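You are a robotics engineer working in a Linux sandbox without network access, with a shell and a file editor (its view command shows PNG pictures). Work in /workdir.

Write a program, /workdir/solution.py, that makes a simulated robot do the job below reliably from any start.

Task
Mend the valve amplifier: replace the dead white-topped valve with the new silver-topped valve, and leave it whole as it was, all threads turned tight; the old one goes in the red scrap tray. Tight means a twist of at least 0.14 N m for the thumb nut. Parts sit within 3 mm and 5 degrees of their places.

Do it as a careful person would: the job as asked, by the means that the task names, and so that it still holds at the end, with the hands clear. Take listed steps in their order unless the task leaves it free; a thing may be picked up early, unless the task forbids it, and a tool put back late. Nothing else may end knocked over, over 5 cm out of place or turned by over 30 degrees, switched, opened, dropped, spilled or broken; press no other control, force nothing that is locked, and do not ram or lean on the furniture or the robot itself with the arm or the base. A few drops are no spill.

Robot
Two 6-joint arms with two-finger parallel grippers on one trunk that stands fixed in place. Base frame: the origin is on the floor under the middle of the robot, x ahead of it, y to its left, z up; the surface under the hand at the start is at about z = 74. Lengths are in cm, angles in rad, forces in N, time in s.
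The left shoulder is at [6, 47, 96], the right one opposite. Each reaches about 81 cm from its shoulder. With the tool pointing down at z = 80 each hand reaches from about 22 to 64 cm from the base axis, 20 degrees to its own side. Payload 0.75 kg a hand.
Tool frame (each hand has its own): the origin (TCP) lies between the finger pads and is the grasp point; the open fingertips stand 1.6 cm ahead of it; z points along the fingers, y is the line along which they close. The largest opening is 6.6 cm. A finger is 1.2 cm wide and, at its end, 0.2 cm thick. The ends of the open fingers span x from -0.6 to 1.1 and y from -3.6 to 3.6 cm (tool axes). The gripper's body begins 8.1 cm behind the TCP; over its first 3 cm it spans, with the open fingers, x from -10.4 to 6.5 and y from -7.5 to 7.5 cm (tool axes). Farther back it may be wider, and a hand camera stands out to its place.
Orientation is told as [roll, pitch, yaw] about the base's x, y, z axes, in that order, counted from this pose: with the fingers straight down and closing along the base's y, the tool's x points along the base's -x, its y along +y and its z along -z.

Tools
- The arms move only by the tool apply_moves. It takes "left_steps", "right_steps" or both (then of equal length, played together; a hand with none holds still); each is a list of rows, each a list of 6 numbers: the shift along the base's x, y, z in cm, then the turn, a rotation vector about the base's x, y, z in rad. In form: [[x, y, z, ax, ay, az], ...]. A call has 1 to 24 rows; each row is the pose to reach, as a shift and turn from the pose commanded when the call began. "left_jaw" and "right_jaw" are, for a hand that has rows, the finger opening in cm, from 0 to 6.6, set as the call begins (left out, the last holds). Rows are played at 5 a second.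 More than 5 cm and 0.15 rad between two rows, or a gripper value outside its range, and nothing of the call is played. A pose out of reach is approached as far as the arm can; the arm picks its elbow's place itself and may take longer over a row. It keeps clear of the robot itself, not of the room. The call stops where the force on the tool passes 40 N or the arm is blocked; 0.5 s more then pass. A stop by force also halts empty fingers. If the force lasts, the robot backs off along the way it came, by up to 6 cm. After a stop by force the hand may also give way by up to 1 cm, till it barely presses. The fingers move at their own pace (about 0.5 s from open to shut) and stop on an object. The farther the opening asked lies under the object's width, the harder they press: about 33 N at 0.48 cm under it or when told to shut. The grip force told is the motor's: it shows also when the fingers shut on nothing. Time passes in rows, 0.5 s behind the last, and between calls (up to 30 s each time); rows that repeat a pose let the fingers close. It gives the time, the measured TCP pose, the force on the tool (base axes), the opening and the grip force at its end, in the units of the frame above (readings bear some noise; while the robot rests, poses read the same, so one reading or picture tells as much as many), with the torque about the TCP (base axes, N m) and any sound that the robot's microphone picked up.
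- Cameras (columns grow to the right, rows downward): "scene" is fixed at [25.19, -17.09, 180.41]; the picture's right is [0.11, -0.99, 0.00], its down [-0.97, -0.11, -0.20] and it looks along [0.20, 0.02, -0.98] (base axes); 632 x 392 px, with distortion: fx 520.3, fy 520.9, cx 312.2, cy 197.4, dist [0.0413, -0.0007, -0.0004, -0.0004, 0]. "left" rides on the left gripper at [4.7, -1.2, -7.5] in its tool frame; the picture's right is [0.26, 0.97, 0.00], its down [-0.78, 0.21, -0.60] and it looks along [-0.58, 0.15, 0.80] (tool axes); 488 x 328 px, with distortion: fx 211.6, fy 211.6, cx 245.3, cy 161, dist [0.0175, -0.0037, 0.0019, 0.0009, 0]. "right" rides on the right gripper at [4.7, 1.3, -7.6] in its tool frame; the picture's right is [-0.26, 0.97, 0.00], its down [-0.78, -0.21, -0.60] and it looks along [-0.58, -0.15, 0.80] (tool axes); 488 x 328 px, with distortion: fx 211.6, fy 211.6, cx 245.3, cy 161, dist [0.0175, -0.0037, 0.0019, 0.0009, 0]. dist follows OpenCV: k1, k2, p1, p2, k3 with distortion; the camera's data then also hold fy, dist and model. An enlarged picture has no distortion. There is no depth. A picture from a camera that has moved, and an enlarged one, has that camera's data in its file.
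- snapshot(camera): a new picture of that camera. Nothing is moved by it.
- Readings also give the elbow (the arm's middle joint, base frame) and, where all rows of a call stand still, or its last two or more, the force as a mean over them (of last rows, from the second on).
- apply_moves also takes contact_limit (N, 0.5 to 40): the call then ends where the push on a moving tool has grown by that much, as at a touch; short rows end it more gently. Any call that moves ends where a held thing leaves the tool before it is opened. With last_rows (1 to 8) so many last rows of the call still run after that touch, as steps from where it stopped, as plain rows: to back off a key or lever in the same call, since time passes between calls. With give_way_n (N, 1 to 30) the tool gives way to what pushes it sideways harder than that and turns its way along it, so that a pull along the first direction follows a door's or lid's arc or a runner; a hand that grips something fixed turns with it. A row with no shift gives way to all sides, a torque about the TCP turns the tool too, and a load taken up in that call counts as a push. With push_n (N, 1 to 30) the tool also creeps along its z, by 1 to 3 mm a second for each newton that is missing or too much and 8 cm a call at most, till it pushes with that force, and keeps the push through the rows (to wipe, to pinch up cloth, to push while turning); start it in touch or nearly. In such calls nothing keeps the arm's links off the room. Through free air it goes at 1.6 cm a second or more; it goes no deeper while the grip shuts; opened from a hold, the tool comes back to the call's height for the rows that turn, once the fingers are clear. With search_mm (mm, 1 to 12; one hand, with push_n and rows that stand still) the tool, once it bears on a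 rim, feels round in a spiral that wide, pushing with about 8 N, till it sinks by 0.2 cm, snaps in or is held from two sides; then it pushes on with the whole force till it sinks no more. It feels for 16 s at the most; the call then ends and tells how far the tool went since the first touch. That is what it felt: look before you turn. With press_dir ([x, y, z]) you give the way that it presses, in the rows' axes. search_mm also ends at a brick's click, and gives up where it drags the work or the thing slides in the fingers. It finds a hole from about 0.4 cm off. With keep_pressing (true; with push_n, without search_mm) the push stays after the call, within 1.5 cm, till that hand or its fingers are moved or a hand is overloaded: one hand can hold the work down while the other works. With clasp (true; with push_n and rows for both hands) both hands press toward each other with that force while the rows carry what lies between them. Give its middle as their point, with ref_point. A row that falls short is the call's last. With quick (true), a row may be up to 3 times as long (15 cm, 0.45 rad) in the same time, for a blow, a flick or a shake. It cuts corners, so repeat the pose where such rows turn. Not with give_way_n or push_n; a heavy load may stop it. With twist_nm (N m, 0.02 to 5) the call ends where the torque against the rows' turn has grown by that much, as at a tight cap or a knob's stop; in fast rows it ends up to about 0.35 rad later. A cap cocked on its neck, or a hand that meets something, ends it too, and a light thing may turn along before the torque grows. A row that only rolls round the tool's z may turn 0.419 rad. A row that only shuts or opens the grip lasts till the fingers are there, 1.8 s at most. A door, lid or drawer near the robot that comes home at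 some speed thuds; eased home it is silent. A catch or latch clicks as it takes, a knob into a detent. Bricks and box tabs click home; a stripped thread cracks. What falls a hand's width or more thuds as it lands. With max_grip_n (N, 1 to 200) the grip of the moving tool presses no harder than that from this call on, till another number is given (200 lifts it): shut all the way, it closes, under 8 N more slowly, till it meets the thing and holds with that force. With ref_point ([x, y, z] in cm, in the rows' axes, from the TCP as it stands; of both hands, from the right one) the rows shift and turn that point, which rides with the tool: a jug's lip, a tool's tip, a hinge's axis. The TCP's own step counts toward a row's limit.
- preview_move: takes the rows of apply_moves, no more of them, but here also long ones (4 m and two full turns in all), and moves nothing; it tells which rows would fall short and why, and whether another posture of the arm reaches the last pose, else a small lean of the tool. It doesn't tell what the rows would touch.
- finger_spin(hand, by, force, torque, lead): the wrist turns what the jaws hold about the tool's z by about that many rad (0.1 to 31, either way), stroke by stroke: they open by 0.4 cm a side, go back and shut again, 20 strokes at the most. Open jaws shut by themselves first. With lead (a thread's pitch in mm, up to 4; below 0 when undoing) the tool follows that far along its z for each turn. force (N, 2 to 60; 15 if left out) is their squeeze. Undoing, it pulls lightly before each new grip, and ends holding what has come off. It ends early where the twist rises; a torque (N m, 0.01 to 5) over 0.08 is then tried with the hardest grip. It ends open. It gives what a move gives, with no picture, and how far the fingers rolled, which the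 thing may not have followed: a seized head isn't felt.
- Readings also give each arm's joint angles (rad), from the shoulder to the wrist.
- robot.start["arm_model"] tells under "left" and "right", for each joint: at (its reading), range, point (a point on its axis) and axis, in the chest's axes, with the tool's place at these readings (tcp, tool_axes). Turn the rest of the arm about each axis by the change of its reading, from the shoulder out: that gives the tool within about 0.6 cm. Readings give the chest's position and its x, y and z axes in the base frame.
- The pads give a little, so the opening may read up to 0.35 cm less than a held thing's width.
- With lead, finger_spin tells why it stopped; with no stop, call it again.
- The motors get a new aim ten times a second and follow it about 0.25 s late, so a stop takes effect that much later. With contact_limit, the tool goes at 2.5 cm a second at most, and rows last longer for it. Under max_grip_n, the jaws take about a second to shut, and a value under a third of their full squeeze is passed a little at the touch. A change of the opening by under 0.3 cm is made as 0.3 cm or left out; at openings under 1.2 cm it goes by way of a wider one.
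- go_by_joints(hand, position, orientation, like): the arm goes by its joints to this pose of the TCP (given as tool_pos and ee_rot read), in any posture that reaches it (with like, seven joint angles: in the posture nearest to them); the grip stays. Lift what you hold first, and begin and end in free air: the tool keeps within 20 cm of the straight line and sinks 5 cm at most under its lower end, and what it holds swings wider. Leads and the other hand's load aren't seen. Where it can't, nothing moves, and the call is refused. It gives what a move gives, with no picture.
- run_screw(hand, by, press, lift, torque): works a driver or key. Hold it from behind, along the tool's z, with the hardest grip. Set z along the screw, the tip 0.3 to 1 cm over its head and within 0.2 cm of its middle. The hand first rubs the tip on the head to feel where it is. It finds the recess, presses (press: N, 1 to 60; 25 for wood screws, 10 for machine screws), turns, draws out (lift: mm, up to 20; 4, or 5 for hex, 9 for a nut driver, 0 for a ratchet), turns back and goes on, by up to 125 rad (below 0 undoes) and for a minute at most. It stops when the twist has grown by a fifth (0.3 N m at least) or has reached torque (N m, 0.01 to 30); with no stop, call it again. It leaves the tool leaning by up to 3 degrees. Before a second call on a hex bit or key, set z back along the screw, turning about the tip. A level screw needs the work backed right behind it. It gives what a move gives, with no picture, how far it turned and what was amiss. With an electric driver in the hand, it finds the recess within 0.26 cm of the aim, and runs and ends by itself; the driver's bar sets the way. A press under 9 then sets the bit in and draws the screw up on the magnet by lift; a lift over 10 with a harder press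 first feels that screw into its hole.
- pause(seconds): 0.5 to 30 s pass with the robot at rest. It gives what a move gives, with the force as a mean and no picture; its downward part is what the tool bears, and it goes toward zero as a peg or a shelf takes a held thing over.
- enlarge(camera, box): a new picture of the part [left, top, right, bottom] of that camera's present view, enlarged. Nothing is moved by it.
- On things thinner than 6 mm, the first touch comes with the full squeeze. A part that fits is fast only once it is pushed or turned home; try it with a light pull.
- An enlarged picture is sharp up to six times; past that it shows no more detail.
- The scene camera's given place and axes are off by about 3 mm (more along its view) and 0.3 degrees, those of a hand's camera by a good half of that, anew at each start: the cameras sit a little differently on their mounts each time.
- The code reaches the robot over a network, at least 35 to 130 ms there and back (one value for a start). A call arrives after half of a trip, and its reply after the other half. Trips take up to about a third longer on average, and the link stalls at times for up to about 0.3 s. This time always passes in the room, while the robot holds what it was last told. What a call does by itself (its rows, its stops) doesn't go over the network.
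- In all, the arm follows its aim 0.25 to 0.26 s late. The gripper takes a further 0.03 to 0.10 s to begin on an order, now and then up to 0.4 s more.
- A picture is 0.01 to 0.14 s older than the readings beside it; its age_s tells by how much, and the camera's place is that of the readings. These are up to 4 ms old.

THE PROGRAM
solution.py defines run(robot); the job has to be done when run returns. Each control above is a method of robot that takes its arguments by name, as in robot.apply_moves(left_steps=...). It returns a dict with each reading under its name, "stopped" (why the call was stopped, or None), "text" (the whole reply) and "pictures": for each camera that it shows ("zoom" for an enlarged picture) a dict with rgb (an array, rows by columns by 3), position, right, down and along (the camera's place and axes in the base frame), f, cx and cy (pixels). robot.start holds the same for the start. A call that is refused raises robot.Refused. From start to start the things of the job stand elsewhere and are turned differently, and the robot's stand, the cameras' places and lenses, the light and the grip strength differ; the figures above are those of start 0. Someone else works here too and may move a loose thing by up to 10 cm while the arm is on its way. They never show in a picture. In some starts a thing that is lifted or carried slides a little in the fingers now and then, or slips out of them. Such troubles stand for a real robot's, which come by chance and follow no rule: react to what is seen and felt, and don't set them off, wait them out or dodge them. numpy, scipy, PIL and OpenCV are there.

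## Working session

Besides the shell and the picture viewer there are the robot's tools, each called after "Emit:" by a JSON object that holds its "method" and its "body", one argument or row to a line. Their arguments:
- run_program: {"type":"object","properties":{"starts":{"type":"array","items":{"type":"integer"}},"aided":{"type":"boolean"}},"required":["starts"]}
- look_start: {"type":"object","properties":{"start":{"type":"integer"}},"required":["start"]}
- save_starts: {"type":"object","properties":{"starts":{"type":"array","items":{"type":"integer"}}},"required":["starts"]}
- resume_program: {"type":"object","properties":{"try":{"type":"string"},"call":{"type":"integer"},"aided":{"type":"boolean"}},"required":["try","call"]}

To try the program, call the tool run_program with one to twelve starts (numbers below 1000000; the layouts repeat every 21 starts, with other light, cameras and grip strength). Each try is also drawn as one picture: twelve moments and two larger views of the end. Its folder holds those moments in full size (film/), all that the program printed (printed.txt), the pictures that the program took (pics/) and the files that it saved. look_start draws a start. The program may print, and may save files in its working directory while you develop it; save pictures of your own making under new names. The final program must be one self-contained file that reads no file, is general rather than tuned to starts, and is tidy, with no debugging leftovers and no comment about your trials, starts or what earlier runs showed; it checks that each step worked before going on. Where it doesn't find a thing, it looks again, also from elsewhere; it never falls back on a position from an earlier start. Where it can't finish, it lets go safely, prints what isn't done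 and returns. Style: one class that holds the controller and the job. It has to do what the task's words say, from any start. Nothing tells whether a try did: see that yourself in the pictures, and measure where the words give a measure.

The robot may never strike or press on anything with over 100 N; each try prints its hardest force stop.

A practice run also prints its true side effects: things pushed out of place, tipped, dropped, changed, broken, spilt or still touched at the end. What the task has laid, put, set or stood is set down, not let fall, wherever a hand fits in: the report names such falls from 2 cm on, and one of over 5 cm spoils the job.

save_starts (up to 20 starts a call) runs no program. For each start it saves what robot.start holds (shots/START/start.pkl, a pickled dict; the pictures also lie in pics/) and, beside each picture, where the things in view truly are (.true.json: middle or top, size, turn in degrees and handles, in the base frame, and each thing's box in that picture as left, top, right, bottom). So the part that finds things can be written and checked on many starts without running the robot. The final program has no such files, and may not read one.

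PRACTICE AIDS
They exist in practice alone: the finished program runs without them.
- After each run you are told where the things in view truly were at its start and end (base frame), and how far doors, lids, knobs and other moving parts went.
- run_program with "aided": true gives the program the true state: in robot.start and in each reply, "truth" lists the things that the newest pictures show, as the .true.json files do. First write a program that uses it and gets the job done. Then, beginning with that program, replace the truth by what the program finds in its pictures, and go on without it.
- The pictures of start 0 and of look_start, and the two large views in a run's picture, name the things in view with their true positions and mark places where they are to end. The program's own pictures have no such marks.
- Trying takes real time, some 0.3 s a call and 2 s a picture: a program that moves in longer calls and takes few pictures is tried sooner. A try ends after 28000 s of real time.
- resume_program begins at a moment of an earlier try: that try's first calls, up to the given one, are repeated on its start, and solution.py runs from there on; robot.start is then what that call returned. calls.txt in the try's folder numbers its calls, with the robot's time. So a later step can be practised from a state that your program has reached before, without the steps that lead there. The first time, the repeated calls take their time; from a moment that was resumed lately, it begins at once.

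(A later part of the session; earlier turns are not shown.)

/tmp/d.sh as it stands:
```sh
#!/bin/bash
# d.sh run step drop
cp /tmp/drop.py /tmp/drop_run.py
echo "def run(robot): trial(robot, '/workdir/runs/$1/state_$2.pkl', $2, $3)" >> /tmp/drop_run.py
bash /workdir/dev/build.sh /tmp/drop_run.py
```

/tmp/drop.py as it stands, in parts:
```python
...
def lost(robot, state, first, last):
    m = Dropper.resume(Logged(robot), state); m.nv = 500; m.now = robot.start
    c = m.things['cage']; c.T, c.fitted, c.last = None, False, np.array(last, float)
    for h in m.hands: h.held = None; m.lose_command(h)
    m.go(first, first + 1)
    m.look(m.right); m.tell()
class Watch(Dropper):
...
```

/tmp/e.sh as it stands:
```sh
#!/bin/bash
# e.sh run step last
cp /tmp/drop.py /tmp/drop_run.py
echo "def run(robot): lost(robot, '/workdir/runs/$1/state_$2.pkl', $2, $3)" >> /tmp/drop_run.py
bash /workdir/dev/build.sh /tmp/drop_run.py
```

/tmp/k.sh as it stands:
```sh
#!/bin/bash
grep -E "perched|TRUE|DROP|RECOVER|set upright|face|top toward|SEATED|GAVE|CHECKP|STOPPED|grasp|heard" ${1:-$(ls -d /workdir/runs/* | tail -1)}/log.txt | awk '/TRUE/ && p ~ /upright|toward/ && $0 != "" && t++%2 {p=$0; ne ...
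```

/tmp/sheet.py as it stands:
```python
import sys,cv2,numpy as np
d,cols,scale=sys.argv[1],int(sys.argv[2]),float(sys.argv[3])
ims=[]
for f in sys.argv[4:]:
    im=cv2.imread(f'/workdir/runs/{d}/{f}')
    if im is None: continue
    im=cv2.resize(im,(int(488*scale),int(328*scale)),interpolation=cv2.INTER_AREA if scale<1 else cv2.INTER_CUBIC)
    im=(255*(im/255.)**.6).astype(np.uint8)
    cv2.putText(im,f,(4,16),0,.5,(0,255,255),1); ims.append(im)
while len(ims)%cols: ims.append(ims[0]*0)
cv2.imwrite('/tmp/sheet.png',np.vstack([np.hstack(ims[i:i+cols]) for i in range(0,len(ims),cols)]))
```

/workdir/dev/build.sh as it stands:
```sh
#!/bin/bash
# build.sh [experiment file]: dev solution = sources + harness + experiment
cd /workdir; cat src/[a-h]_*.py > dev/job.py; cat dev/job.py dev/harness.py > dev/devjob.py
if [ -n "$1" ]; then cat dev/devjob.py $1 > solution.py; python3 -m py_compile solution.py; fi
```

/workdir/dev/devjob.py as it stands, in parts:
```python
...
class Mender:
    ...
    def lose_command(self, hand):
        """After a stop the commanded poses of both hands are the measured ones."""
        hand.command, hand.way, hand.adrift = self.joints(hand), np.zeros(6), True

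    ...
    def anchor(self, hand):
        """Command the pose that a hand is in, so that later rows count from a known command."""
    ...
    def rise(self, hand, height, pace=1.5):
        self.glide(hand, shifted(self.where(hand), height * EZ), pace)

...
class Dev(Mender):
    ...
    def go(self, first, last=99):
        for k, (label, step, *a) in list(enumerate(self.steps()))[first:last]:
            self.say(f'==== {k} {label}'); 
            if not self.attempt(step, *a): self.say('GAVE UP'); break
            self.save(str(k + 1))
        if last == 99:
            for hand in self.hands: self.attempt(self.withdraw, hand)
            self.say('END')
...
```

Emit:
{"method": "resume_program", "body": {
  "try": "052_start160",
  "call": 549,
  "aided": true
}}

```text
start 160: the program ran to its end; ended at 1152 s after 480 calls; force stops 0; side effects: none; picture: runs/094_start160/film.png
truly, at the start (base frame, cm): valve cage middle [45.7, -15.0, 82.6], turned -90.0 degrees; silver-topped valve middle [45.7, -12.6, 81.1], turned -90.0 degrees; silver-topped valve middle [53.3, -35.6, 75.5], turned -55.0 degrees; thumb nut middle [45.7, -7.2, 88.2], turned -90.0 degrees; thumb nut middle [45.7, -22.8, 88.2], turned -90.0 degrees; dead white-topped valve middle [45.7, -17.4, 81.1], turned -90.0 degrees; amp scrap top [46.0, 8.2, 74.4], turned -90.0 degrees; red scrap tray middle [46.0, 8.2, 75.4], turned -90.0 degrees; amplifier chassis middle [47.9, -15.0, 81.3], turned -90.0 degrees
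truly, at the end (base frame, cm): valve cage middle [45.7, -15.1, 82.6], turned -90.0 degrees; silver-topped valve middle [45.7, -12.6, 81.1], turned -90.0 degrees; silver-topped valve middle [45.6, -17.4, 81.1], turned -1.0 degrees; thumb nut middle [34.2, -30.7, 74.7], turned 171.0 degrees; thumb nut middle [33.8, -36.1, 74.7], turned -174.0 degrees; dead white-topped valve middle [45.2, 8.1, 75.9], turned -178.0 degrees; amp scrap top [46.0, 8.2, 74.4], turned -90.0 degrees; amplifier chassis middle [47.9, -15.0, 81.3], turned -90.0 degrees; red scrap tray middle [46.0, 8.2, 75.4], turned -90.0 degrees; amplifier leaflet middle [75.9, -2.3, 87.3], turned -76.0 degrees; pickup cover middle [51.5, 41.5, 74.9], turned -90.0 degrees; cream coil middle [47.5, 54.0, 74.6], turned -86.0 degrees; black coil middle [54.0, 54.0, 74.6], turned -93.0 degrees
Trouble: dropped.
Trouble: the cage does not go home.
Trouble: the cage does not go onto its seat.
```

```bash
bash /tmp/k.sh
```

```text
[737s c559] grasp cage 5.56 [ 2.1  5.7 -0.6]
[742s c562] DROP at [-2.01 -0.08 15.94]
[743s c564] TRUE [(array([0.03, 0.57, 9.83]), -90.0, 3, [78.9, 88.9])]
[743s c564] RECOVER <run_path>.Trouble: dropped
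[745s c567] SEATED cage [0.   0.   5.13]
[755s c575] grasp cage 5.56 [3.5 2.7 0.6]
[823s c654] RECOVER <run_path>.Trouble: the cage does not go home
[1042s c928] RECOVER <run_path>.Trouble: the cage does not go onto its seat
[1091s c962] grasp cage 5.56 [2.  2.9 0.5]
[1150s c1028] CHECKPOINT 15
[1150s c1029] TRUE [(array([0.26, 0.33, 8.47]), -90.0, 0, [77.7, 87.5])]
```

```bash
cd /workdir; grep -vE "locate|trim|tint" runs/094_start160/log.txt | sed -n 7,62p | cut -c1-135
```

```text
[743s c564] TRUE [(array([0.03, 0.57, 9.83]), -90.0, 3, [78.9, 88.9])]
[743s c564] RECOVER <run_path>.Trouble: dropped
  v504 spot cage 0.88 n139 [0.42 0.35 5.13] by [0.42 0.35 0.79] [-0.1 -4.9 -0.2] 
[745s c567] SEATED cage [0.   0.   5.13]
[745s c567] plan cage 0.31 0.1s right [ 0.72  0.7   1.16 -0.09  1.36 -0.81] -> [0.  0.  3.8] [ 0.72  0.72  1.18 -0.09  1.33 -0.8 ]
  v506 spot cage 0.85 n136 [-0.02  0.15  5.06] by [-0.02  0.15 -0.06] [-0.   0.1  0.1] 
  settled [-0.2  -0.14 -0.26] [-7.3 -6.2  0.7]
[755s c575] grasp cage 5.56 [3.5 2.7 0.6]
  v508 inspect cage 0.92 n236 [-0.14 -0.04  0.07] [-0.5  0.  -0.2] 
  v510 inspect cage 0.90 n275 [-0.13 -0.04  0.06] [-0.6 -0.  -0.2] 
  settled [ 0.33 -0.33  0.02] [ 6.6 -2.1 11.1]
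  v511 inspect cage 0.87 n136 [-0.12 -0.03  0.07] [-0.3  1.8 -0.2] 
[777s c599] height cage seen 1.46 joints [ 0.33 -0.33  1.37] force [ 6.6 -2.1 11.1]
  v513 inspect cage 0.90 n272 [-0.14 -0.03  0.07] [-0.4  1.9 -0.2] 
  settled [ 0.28 -0.25 -0.04] [-1.9 -6.9  9.8]
  v514 inspect cage 0.90 n135 [-0.13 -0.03  0.08] [-0.3  2.8 -0.2] 
[790s c616] height cage seen 1.43 joints [ 0.28 -0.25  1.31] force [-1.9 -6.9  9.8]
  v516 inspect cage 0.90 n270 [-0.14 -0.02  0.08] [-0.4  2.8 -0.2] 
  settled [ 0.4  -0.32  0.09] [ 8.7 -1.3  8.2]
  v517 inspect cage 0.88 n133 [-0.12 -0.02  0.09] [-0.1  5.2 -0.2] 
[804s c633] height cage seen 1.42 joints [ 0.4  -0.32  1.44] force [ 8.7 -1.3  8.2]
  v519 inspect cage 0.90 n267 [-0.14 -0.01  0.09] [-0.2  5.3 -0.2] 
  settled [ 0.23 -0.1   0.01] [ 0.1 -6.7  8.8]
  v520 inspect cage 0.89 n130 [-0. -0.  0.] [0. 0. 0.] 
[816s c649] height cage seen 1.06 joints [ 0.35 -0.04  1.36] force [ 0.1 -6.7  8.8]
  v521 inspect cage 0.88 n129 [-0.01  0.01 -0.01] [0.  0.7 0. ] 
[821s c653] height cage seen 1.27 joints [0.37 0.06 1.27] force [ 4.9  2.9 21.9]
[823s c654] RECOVER <run_path>.Trouble: the cage does not go home
[824s c655] plan cage 3.08 0.0s right  -> [0.  0.  3.8] [ 0.69  0.62  1.35 -0.    1.16 -0.85]
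  v523 inspect cage 0.90 n257 [-0.    0.   -0.01] [0.  0.7 0. ] 
  v525 inspect cage 0.89 n254 [-0.    0.01 -0.01] [0.1 3.  0.1] 
  settled [ 0.31 -0.3   0.01] [ 1.7 -3.2 10.5]
  v526 inspect cage 0.89 n126 [ 0.01  0.01 -0.01] [0.1 3.7 0.1] 
[844s c678] height cage seen 1.36 joints [ 0.31 -0.3   1.36] force [ 1.7 -3.2 10.5]
  v528 inspect cage 0.89 n252 [-0.01  0.01 -0.01] [0.1 3.8 0.1] 
  settled [ 0.35 -0.4  -0.02] [ 6.1 -1.1  8.4]
  v529 inspect cage 0.87 n124 [ 0.01  0.01 -0.01] [ 0.1  5.1 -0. ] 
[858s c696] height cage seen 1.28 joints [ 0.35 -0.4   1.33] force [ 6.1 -1.1  8.4]
  v531 inspect cage 0.88 n247 [-0.01  0.01 -0.01] [0.1 5.2 0. ] 
  settled [ 0.29 -0.27  0.  ] [ 6.3 -2.3  8.9]
  v532 inspect cage 0.87 n121 [ 0.01  0.01 -0.01] [ 0.1  6.4 -0.1] 
[874s c715] height cage seen 1.35 joints [ 0.29 -0.27  1.35] force [ 6.3 -2.3  8.9]
  v534 inspect cage 0.85 n246 [-0.03  0.01 -0.  ] [ 0.1  6.4 -0. ] 
  settled [ 0.27 -0.17  0.06] [ 8.5 -1.7 10.3]
  v535 inspect cage 0.84 n119 [ 0. -0.  0.] [0. 0. 0.] 
[886s c731] height cage seen 1.40 joints [ 0.38 -0.1   1.41] force [ 8.5 -1.7 10.3]
  v537 inspect cage 0.85 n237 [-0.01  0.    0.  ] [ 0.  0. -0.] 
  settled [ 0.41 -0.41 -0.04] [ 4.7 -2.2  9.7]
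  v538 inspect cage 0.84 n118 [-0.01 -0.    0.  ] [-0.   1.4 -0. ] 
[901s c750] height cage seen 1.30 joints [ 0.29 -0.48  1.31] force [ 4.7 -2.2  9.7]
  v540 inspect cage 0.86 n236 [-0.05 -0.    0.01] [ 0.1  1.3 -0. ] 
  settled [ 0.28 -0.37 -0.04] [ 3.4 -2.5  9.9]
  v541 inspect cage 0.85 n118 [-0.01  0.    0.  ] [-0.   1.6 -0. ] 
[917s c769] height cage seen 1.31 joints [ 0.28 -0.24  1.31] force [ 3.4 -2.5  9.9]
  v543 inspect cage 0.86 n235 [-0.04 -0.    0.01] [ 0.1  1.6 -0. ] 
  settled [ 0.4  -0.2   0.04] [ 2.1 -5.2  8.4]
```

```bash
cd /workdir; grep -vE "tint|inspect" runs/094_start160/log.txt | sed -n 18,42p | cut -c1-135; echo; grep -vE "tint|inspect" runs/094_start160/log.txt | tail -42 | cut -c1-135;  python3 /tmp/sheet.py 094_start160 2 1.25 i510.jpg v510.png i511.jpg i513.jpg
```

```text
  settled [-0.2  -0.14 -0.26] [-7.3 -6.2  0.7]
[755s c575] grasp cage 5.56 [3.5 2.7 0.6]
  v507 locate r 0.00 n0 far 0.0 [0. 0. 0.] [0. 0. 0.] BAD
  v509 locate r 0.00 n0 far 0.0 [ 0.48 -0.19  0.24] [ 0.  -0.8 -0.5] BAD
  trim [ 0.2  -0.37  0.37] -> [ 0.3  -0.24  0.51] [2.3 1.7 0.1] 7 calls
  settled [ 0.33 -0.33  0.02] [ 6.6 -2.1 11.1]
  v511 locate r 0.70 n58 far 1.8 [-0.85 -0.01  0.11] [0.5 0.9 0.2] 
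[777s c599] height cage seen 1.46 joints [ 0.33 -0.33  1.37] force [ 6.6 -2.1 11.1]
  v512 locate r 0.66 n5 far 1.3 [0.14 0.1  0.31] [ 0.4 -0.4 -0.3] BAD
  trim [ 0.24 -0.18  0.65] -> [ 0.28 -0.18  0.35] [1.1 0.6 0.1] 7 calls
  settled [ 0.28 -0.25 -0.04] [-1.9 -6.9  9.8]
  v514 locate r 0.72 n48 far 1.9 [-0.92  0.06  0.13] [ 0.7  1.  -0. ] 
[790s c616] height cage seen 1.43 joints [ 0.28 -0.25  1.31] force [-1.9 -6.9  9.8]
  v515 locate r 0.00 n0 far 0.0 [0.14 0.04 0.44] [ 0.4 -0.4 -0.6] BAD
  trim [ 0.24 -0.22  0.4 ] -> [ 0.35 -0.35  0.33] [ 2.4  2.2 -0. ] 7 calls
  settled [ 0.4  -0.32  0.09] [ 8.7 -1.3  8.2]
  v517 locate r 0.46 n30 far 0.3 [ 0.13 -0.    0.15] [ 0.1 -0.3 -0. ] BAD
[804s c633] height cage seen 1.42 joints [ 0.4  -0.32  1.44] force [ 8.7 -1.3  8.2]
  v518 locate r 0.58 n3 far 0.7 [0.15 0.07 0.07] [ 0.2 -0.3 -0. ] BAD
  trim [ 0.14 -0.28  0.5 ] -> [ 0.21 -0.11  0.32] [2.3 1.5 0.1] 6 calls
  settled [ 0.23 -0.1   0.01] [ 0.1 -6.7  8.8]
  v520 locate r 0.72 n17 far 2.6 [ 0.42 -1.73 -0.27] [-1.8  0.1 -1.6] 
[816s c649] height cage seen 1.06 joints [ 0.35 -0.04  1.36] force [ 0.1 -6.7  8.8]
  v521 locate r 0.56 n5 far 0.8 [0.04 0.5  0.37] [ 0.8 -0.4  0.3] BAD
[821s c653] height cage seen 1.27 joints [0.37 0.06 1.27] force [ 4.9  2.9 21.9]

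  settled [ 0.04  0.   -0.09] [-6.9 -5.3 11.7]
  v568 locate r 0.00 n0 far 0.0 [0. 0. 0.] [0. 0. 0.] BAD
[1042s c928] height cage seen 1.27 joints [ 0.25 -0.12  1.26] force [-6.9 -5.3 11.7]
[1042s c928] RECOVER <run_path>.Trouble: the cage does not go onto its seat
[1044s c929] plan cage 1.17 0.0s right  -> [-10.  27.   0.] [ 1.06  1.01  0.79  0.24  0.97 -0.58]
  v569 locate r 0.00 n0 far 0.0 [0. 0. 0.] [0. 0. 0.] BAD
[1055s c936] release cage off [-0.   -0.02  0.16] force [-2.3 -6.   5.6]
  v570 locate r 0.00 n0 far 0.0 [0. 0. 0.] [0. 0. 0.] BAD
  v571 spot cage 0.89 n98 [-9.98 26.85  0.12] by [-0.01 -0.02  0.12] [-0.3 -0.1  0.4] 
  v572 locate l 0.00 n0 far 0.0 [0. 0. 0.] [0. 0. 0.] BAD
  v573 recognise cage 0.69 [-11.88  26.33   0.06] [0. 0. 1.] n36 1.7s
  v574 locate l 0.70 n137 far 1.3 [-0.7   0.26 -0.23] [0.  0.3 0.1] 
  v575 recognise cage 0.76 [-10.54  27.07  -0.27] [-0.04 -0.    1.  ] n92 2.2s
[1067s c946] plan cage 2.00 0.2s right [1.05 0.99 0.82 0.2  1.06 2.59] -> [0.  0.  3.8] [0.53 0.48 1.63 0.35 0.88 1.94]
  v576 locate r 0.77 n68 far 1.5 [-0.31 -0.16 -0.02] [-0.2  0.4 -0.8] 
  v577 spot cage 0.89 n124 [-11.17  26.93   0.16] by [ 0.03 -0.15  0.38] [-0.  -0.4  0.1] 
  trim [-0.1   0.06  0.48] -> [0.08 0.08 0.66] [ 0.5 -0.3  0.1] 6 calls
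  settled [ 0.   -0.21 -0.2 ] [ -8.2 -14.1   0.2]
[1091s c962] grasp cage 5.56 [2.  2.9 0.5]
  v578 locate r 0.76 n79 far 1.0 [ 0.08 -0.15 -0.04] [-0.2  0.3  0.3] 
  v580 locate r 0.76 n88 far 0.7 [-0.11  0.04 -0.12] [-0.1  0.3 -0.2] 
  trim [-0.13 -0.01  0.17] -> [ 0.08 -0.05  0.34] [ 0.  -0.  -0.1] 7 calls
  settled [ 0.03 -0.07 -0.19] [-7.9 -3.3  6.6]
  v582 locate r 0.75 n47 far 1.9 [-0.41 -0.1   0.44] [ 0.6 -0.4  0.1] 
[1114s c985] height cage seen 1.61 joints [ 0.03 -0.07  1.16] force [-7.9 -3.3  6.6]
  v583 locate r 0.73 n86 far 0.6 [-0.02 -0.07 -0.07] [-0.1  0.1 -0.2] 
  trim [-0.01 -0.07  0.32] -> [-0.07  0.02  0.47] [0.5 0.1 0.5] 7 calls
  settled [-0.05  0.09 -0.14] [-4.9 -3.   9.1]
  v585 locate r 0.77 n57 far 2.0 [-0.46 -0.02  0.42] [ 0.2 -0.4  0. ] 
[1128s c1002] height cage seen 1.63 joints [-0.05  0.09  1.21] force [-4.9 -3.   9.1]
  v586 locate r 0.71 n89 far 0.8 [-0.12  0.04  0.04] [ 0.1  0.2 -0. ] 
  trim [-0.13 -0.1   0.37] -> [-0.03  0.04  0.41] [ 0.1 -0.   0.2] 7 calls
  settled [ 0.14 -0.16 -0.52] [-6.  -3.9  2.5]
  v588 locate r 0.72 n59 far 1.7 [-0.19 -0.2   0.09] [ 0.9 -0.  -0. ] 
[1141s c1019] height cage seen 0.89 joints [ 0.14 -0.16  0.83] force [-6.  -3.9  2.5]
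  v589 locate r 0.69 n81 far 1.4 [-0.28 -0.03  0.03] [-0.5 -0.4 -0.1] 
[1146s c1023] height cage seen 0.08 joints [ 0.18 -0.02  0.06] force [ 6.2  2.1 10.1]
[1148s c1024] release cage off [ 0.29 -0.02  0.06] force [ 1.2  0.  -3.7]
  v590 locate r 0.83 n474 far 4.8 [-0.4   0.04 -0.03] [-0.7 -0.7 -0.2] 
  v591 spot cage 0.87 n124 [0.  0.  3.8] by [0. 0. 0.] [-0. -0.  0.] 
[1150s c1028] CHECKPOINT 15
[1150s c1029] TRUE [(array([0.26, 0.33, 8.47]), -90.0, 0, [77.7, 87.5])]
```

View /tmp/sheet.png

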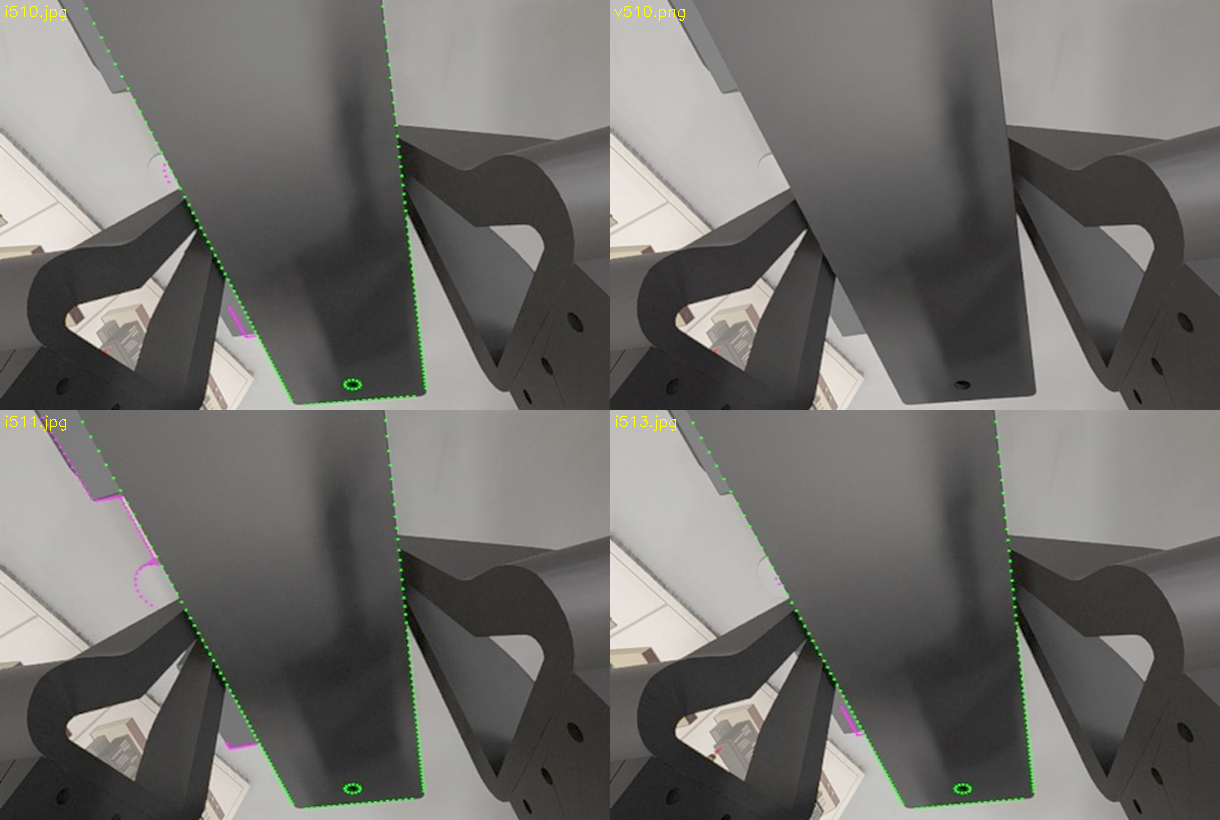

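```bash
cd /workdir; python3 - <<'E'
s=open('/tmp/drop.py').read()
s=s.replace("""    for h in m.hands: h.held = None; m.lose_command(h)
    m.go(""","""    for h in m.hands: h.held = None; m.lose_command(h)
    m.anchor(m.right); m.rise(m.right, 7)
    m.go(""",1)
open('/tmp/drop.py','w').write(s)
E
bash /tmp/e.sh 052_start160 14 "(-2,0,23)"
```

```text
(no output)
```

Emit:
{"method": "resume_program", "body": {
  "try": "089_start160",
  "call": 568,
  "aided": true
}}

```text
start 160: the program ran to its end; ended at 941 s after 161 calls; force stops 1, the hardest at 40 N; side effects: none; picture: runs/095_start160/film.png
truly, at the start (base frame, cm): valve cage middle [45.7, -15.0, 82.6], turned -90.0 degrees; silver-topped valve middle [45.7, -12.6, 81.1], turned -90.0 degrees; silver-topped valve middle [53.3, -35.6, 75.5], turned -55.0 degrees; thumb nut middle [45.7, -7.2, 88.2], turned -90.0 degrees; thumb nut middle [45.7, -22.8, 88.2], turned -90.0 degrees; dead white-topped valve middle [45.7, -17.4, 81.1], turned -90.0 degrees; amp scrap top [46.0, 8.2, 74.4], turned -90.0 degrees; red scrap tray middle [46.0, 8.2, 75.4], turned -90.0 degrees; amplifier chassis middle [47.9, -15.0, 81.3], turned -90.0 degrees
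truly, at the end (base frame, cm): valve cage middle [45.7, -15.1, 82.6], turned -90.0 degrees; thumb nut middle [34.2, -30.7, 74.7], turned 171.0 degrees; thumb nut middle [33.8, -36.1, 74.7], turned -174.0 degrees; dead white-topped valve middle [45.2, 8.1, 75.9], turned -178.0 degrees; amp scrap top [46.1, 8.2, 74.4], turned -90.0 degrees; amplifier chassis middle [47.9, -15.0, 81.3], turned -90.0 degrees; red scrap tray middle [46.1, 8.2, 75.4], turned -90.0 degrees; amplifier leaflet middle [75.9, -2.3, 87.3], turned -76.0 degrees; pickup cover middle [51.5, 41.5, 74.9], turned -90.0 degrees; cream coil middle [47.5, 54.0, 74.6], turned -86.0 degrees; black coil middle [54.0, 54.0, 74.6], turned -93.0 degrees
Trouble: the right arm was stopped (stopped in row 12 (right hand): the force on the tool passed its limit at 40 N (the readings are from after the stop); the commanded pose is now the measured one).
Trouble: the cage does not go home.
```

```bash
bash /tmp/k.sh;  bash /tmp/d.sh 057_start164 4 -2.5
```

```text
  v500 perched? 0.56 n111 blemish 0.08 [ 0.38  1.07 17.29]
     STOPPED: stopped in row 12 (right hand): the force on the tool passed its limit at 40 N (the readings are from after the stop
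[770s c559] RECOVER <run_path>.Trouble: the right arm was stopped (stopped in row 12 (right hand): the force on the tool passed it
  v505 perched? 0.00 n0 blemish 0.50 [ 0.48 -0.42 17.35]
  v508 perched? 0.47 n149 blemish 0.19 [ 0.56 -1.9  16.27]
  v514 perched? 0.67 n101 blemish 0.28 [ 2.4   0.24 18.52]
[798s c578] set upright [-9.83 10.7   4.63] [ 0.84 -0.32  0.44]
[798s c578] TRUE [(array([-9.58, 10.92,  4.6 ]), -111.0, 116, [74.0, 83.3])]
  v518 face n56 mean 80 mod 0.017
[808s c582] top toward [-0.84  0.32 -0.44]
[861s c635] TRUE [(array([-13.35,   8.06,   4.81]), -110.0, 0, [74.0, 83.8])]
[885s c652] grasp cage 5.56 [ 1.4  0.9 -0.3]
[912s c678] RECOVER <run_path>.Trouble: the cage does not go home
[939s c709] CHECKPOINT 15
[939s c710] TRUE [(array([0.31, 0.  , 8.51]), -90.0, 0, [77.7, 87.5])]
```

Emit:
{"method": "resume_program", "body": {
  "try": "057_start164",
  "call": 177,
  "aided": true
}}

```text
start 164: the program ran to its end; ended at 400 s after 85 calls; force stops 0; side effects: none; picture: runs/096_start164/film.png
truly, at the start (base frame, cm): valve cage middle [45.7, -15.0, 82.6], turned -90.0 degrees; silver-topped valve middle [45.7, -12.6, 81.1], turned -90.0 degrees; silver-topped valve middle [54.9, -38.3, 75.5], turned 155.0 degrees; thumb nut middle [45.7, -7.2, 88.2], turned -90.0 degrees; thumb nut middle [45.7, -22.8, 88.2], turned -90.0 degrees; dead white-topped valve middle [45.7, -17.4, 81.1], turned -90.0 degrees; amp scrap top [46.0, 8.2, 74.4], turned -90.0 degrees; red scrap tray middle [46.0, 8.2, 75.4], turned -90.0 degrees; amplifier chassis middle [47.9, -15.0, 81.3], turned -90.0 degrees
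truly, at the end (base frame, cm): valve retainer middle [45.6, -15.0, 85.1], turned -90.0 degrees; valve cage middle [29.0, -13.7, 78.9], turned -92.0 degrees; silver-topped valve middle [45.7, -12.6, 81.1], turned -90.0 degrees; silver-topped valve middle [45.4, -37.0, 79.1], turned -73.0 degrees; push-on cap middle [45.7, -9.4, 86.1], turned -90.0 degrees; push-on cap middle [45.7, -20.6, 86.1], turned -90.0 degrees; thumb nut middle [34.3, -30.6, 74.7], turned 173.0 degrees; thumb nut middle [34.2, -36.0, 74.7], turned -171.0 degrees; dead white-topped valve middle [45.7, -17.4, 81.1], turned -90.0 degrees; amp scrap top [46.0, 8.2, 74.4], turned -90.0 degrees; amplifier chassis middle [47.9, -15.0, 81.3], turned -90.0 degrees; red scrap tray middle [46.0, 8.2, 75.4], turned -90.0 degrees; pickup cover middle [51.5, 41.5, 74.9], turned -90.0 degrees; cream coil middle [47.5, 54.0, 74.6], turned -86.0 degrees; black coil middle [54.0, 54.0, 74.6], turned -93.0 degrees; amplifier leaflet middle [71.8, -2.6, 87.3], turned -75.0 degrees
Trouble: dropped.
Trouble: the right hand does not get to its place.
Trouble: the right hand does not get to its place.
```

```bash
bash /tmp/k.sh;  bash /tmp/d.sh 052_start159 4 -5.5
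```

```text
[314s c191] grasp cage 5.56 [ 4.2  3.3 -0.2]
[318s c194] DROP at [-2.62  0.05 16.59]
[320s c196] TRUE [(array([-1.26,  1.15,  9.85]), -90.0, 16, [78.2, 89.1])]
[320s c196] RECOVER <run_path>.Trouble: dropped
[321s c199] SEATED cage [0.  0.  5.9]
[340s c214] RECOVER <run_path>.Trouble: the right hand does not get to its place
[362s c231] RECOVER <run_path>.Trouble: the right hand does not get to its place
[385s c249] grasp cage 5.76 [11.  10.9  0.5]
[398s c261] CHECKPOINT 5
[398s c262] TRUE [(array([-17.61,   1.7 ,   5.12]), -92.0, 0, [74.0, 83.8])]
```

Emit:
{"method": "resume_program", "body": {
  "try": "052_start159",
  "call": 248,
  "aided": true
}}

```text
start 159: the program ran to its end; ended at 511 s after 108 calls; force stops 0; side effects: none; picture: runs/097_start159/film.png
truly, at the start (base frame, cm): valve cage middle [45.7, -5.0, 82.6], turned -90.0 degrees; silver-topped valve middle [32.3, 1.4, 75.5], turned -62.0 degrees; thumb nut middle [45.7, 2.8, 88.2], turned -90.0 degrees; thumb nut middle [45.7, -12.8, 88.2], turned -90.0 degrees; dead white-topped valve middle [45.7, -7.4, 81.1], turned -90.0 degrees; amp scrap top [46.0, 18.2, 74.4], turned -90.0 degrees; red scrap tray middle [46.0, 18.2, 75.4], turned -90.0 degrees; amplifier chassis middle [48.0, -5.0, 81.3], turned -90.0 degrees
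truly, at the end (base frame, cm): valve retainer middle [45.7, -5.0, 85.1], turned -90.0 degrees; valve cage middle [28.5, -3.1, 78.9], turned -90.0 degrees; silver-topped valve middle [45.7, -2.6, 81.1], turned -90.0 degrees; silver-topped valve middle [45.5, -27.1, 79.1], turned -24.0 degrees; push-on cap middle [45.7, 0.6, 86.1], turned -90.0 degrees; push-on cap middle [45.7, -10.6, 86.1], turned -90.0 degrees; thumb nut middle [34.6, 10.6, 74.7], turned -63.0 degrees; thumb nut middle [34.3, -26.3, 74.7], turned -134.0 degrees; dead white-topped valve middle [45.7, -7.4, 81.1], turned -90.0 degrees; amp scrap top [46.0, 18.2, 74.4], turned -90.0 degrees; amplifier chassis middle [47.9, -5.0, 81.3], turned -90.0 degrees; red scrap tray middle [46.0, 18.2, 75.4], turned -90.0 degrees; pickup cover middle [51.5, 51.5, 74.9], turned -90.0 degrees; cream coil middle [47.5, 64.0, 74.6], turned -86.0 degrees; amplifier leaflet middle [72.7, -2.4, 87.3], turned -74.0 degrees
Trouble: dropped.
```

```bash
bash /tmp/k.sh
```

```text
[406s c264] grasp cage 5.56 [-12.3 -11.3  -0.4]
[411s c267] DROP at [-5.47  0.76 15.18]
     heard: thud call 20
[412s c269] TRUE [(array([-13.99,   1.25,   3.  ]), -106.0, 90, [74.0, 79.6])]
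[412s c269] RECOVER <run_path>.Trouble: dropped
  v503 perched? 0.52 n93 blemish 0.37 [-3.23  0.51 16.89]
[414s c274] set upright [-14.47   1.63   2.8 ] [ 0.96 -0.29  0.  ]
[414s c274] TRUE [(array([-13.84,   1.1 ,   3.  ]), -106.0, 90, [74.0, 79.6])]
  v508 face n71 mean 143 mod 0.580
[425s c277] top toward [-0.96  0.28 -0.  ]
[482s c331] TRUE [(array([-15.03,  -0.84,   5.04]), -105.0, 0, [74.0, 83.8])]
[498s c342] grasp cage 5.56 [-4.3 -7.8 -0.6]
[509s c355] CHECKPOINT 5
[509s c356] TRUE [(array([-16.79,   1.55,   5.1 ]), -90.0, 0, [74.0, 83.8])]
```

```bash
cd /workdir; ls; wc -l src/*; grep -n "seek_perched" -r src
```

```text
__pycache__
dev
pics
runs
shots
solution.py
src
start0
tmpv
   95 src/a_geometry.py
  134 src/b_shapes.py
  204 src/c_models.py
  239 src/d_vision.py
  315 src/e_control.py
  200 src/f_sensing.py
  364 src/g_handling.py
  286 src/h_job.py
 1837 total
src/f_sensing.py:146:    def seek_perched(self, hand, thing, view):
src/f_sensing.py:196:                if (self.seek_seated(hand, thing) or self.seek_perched(hand, thing, view)
```

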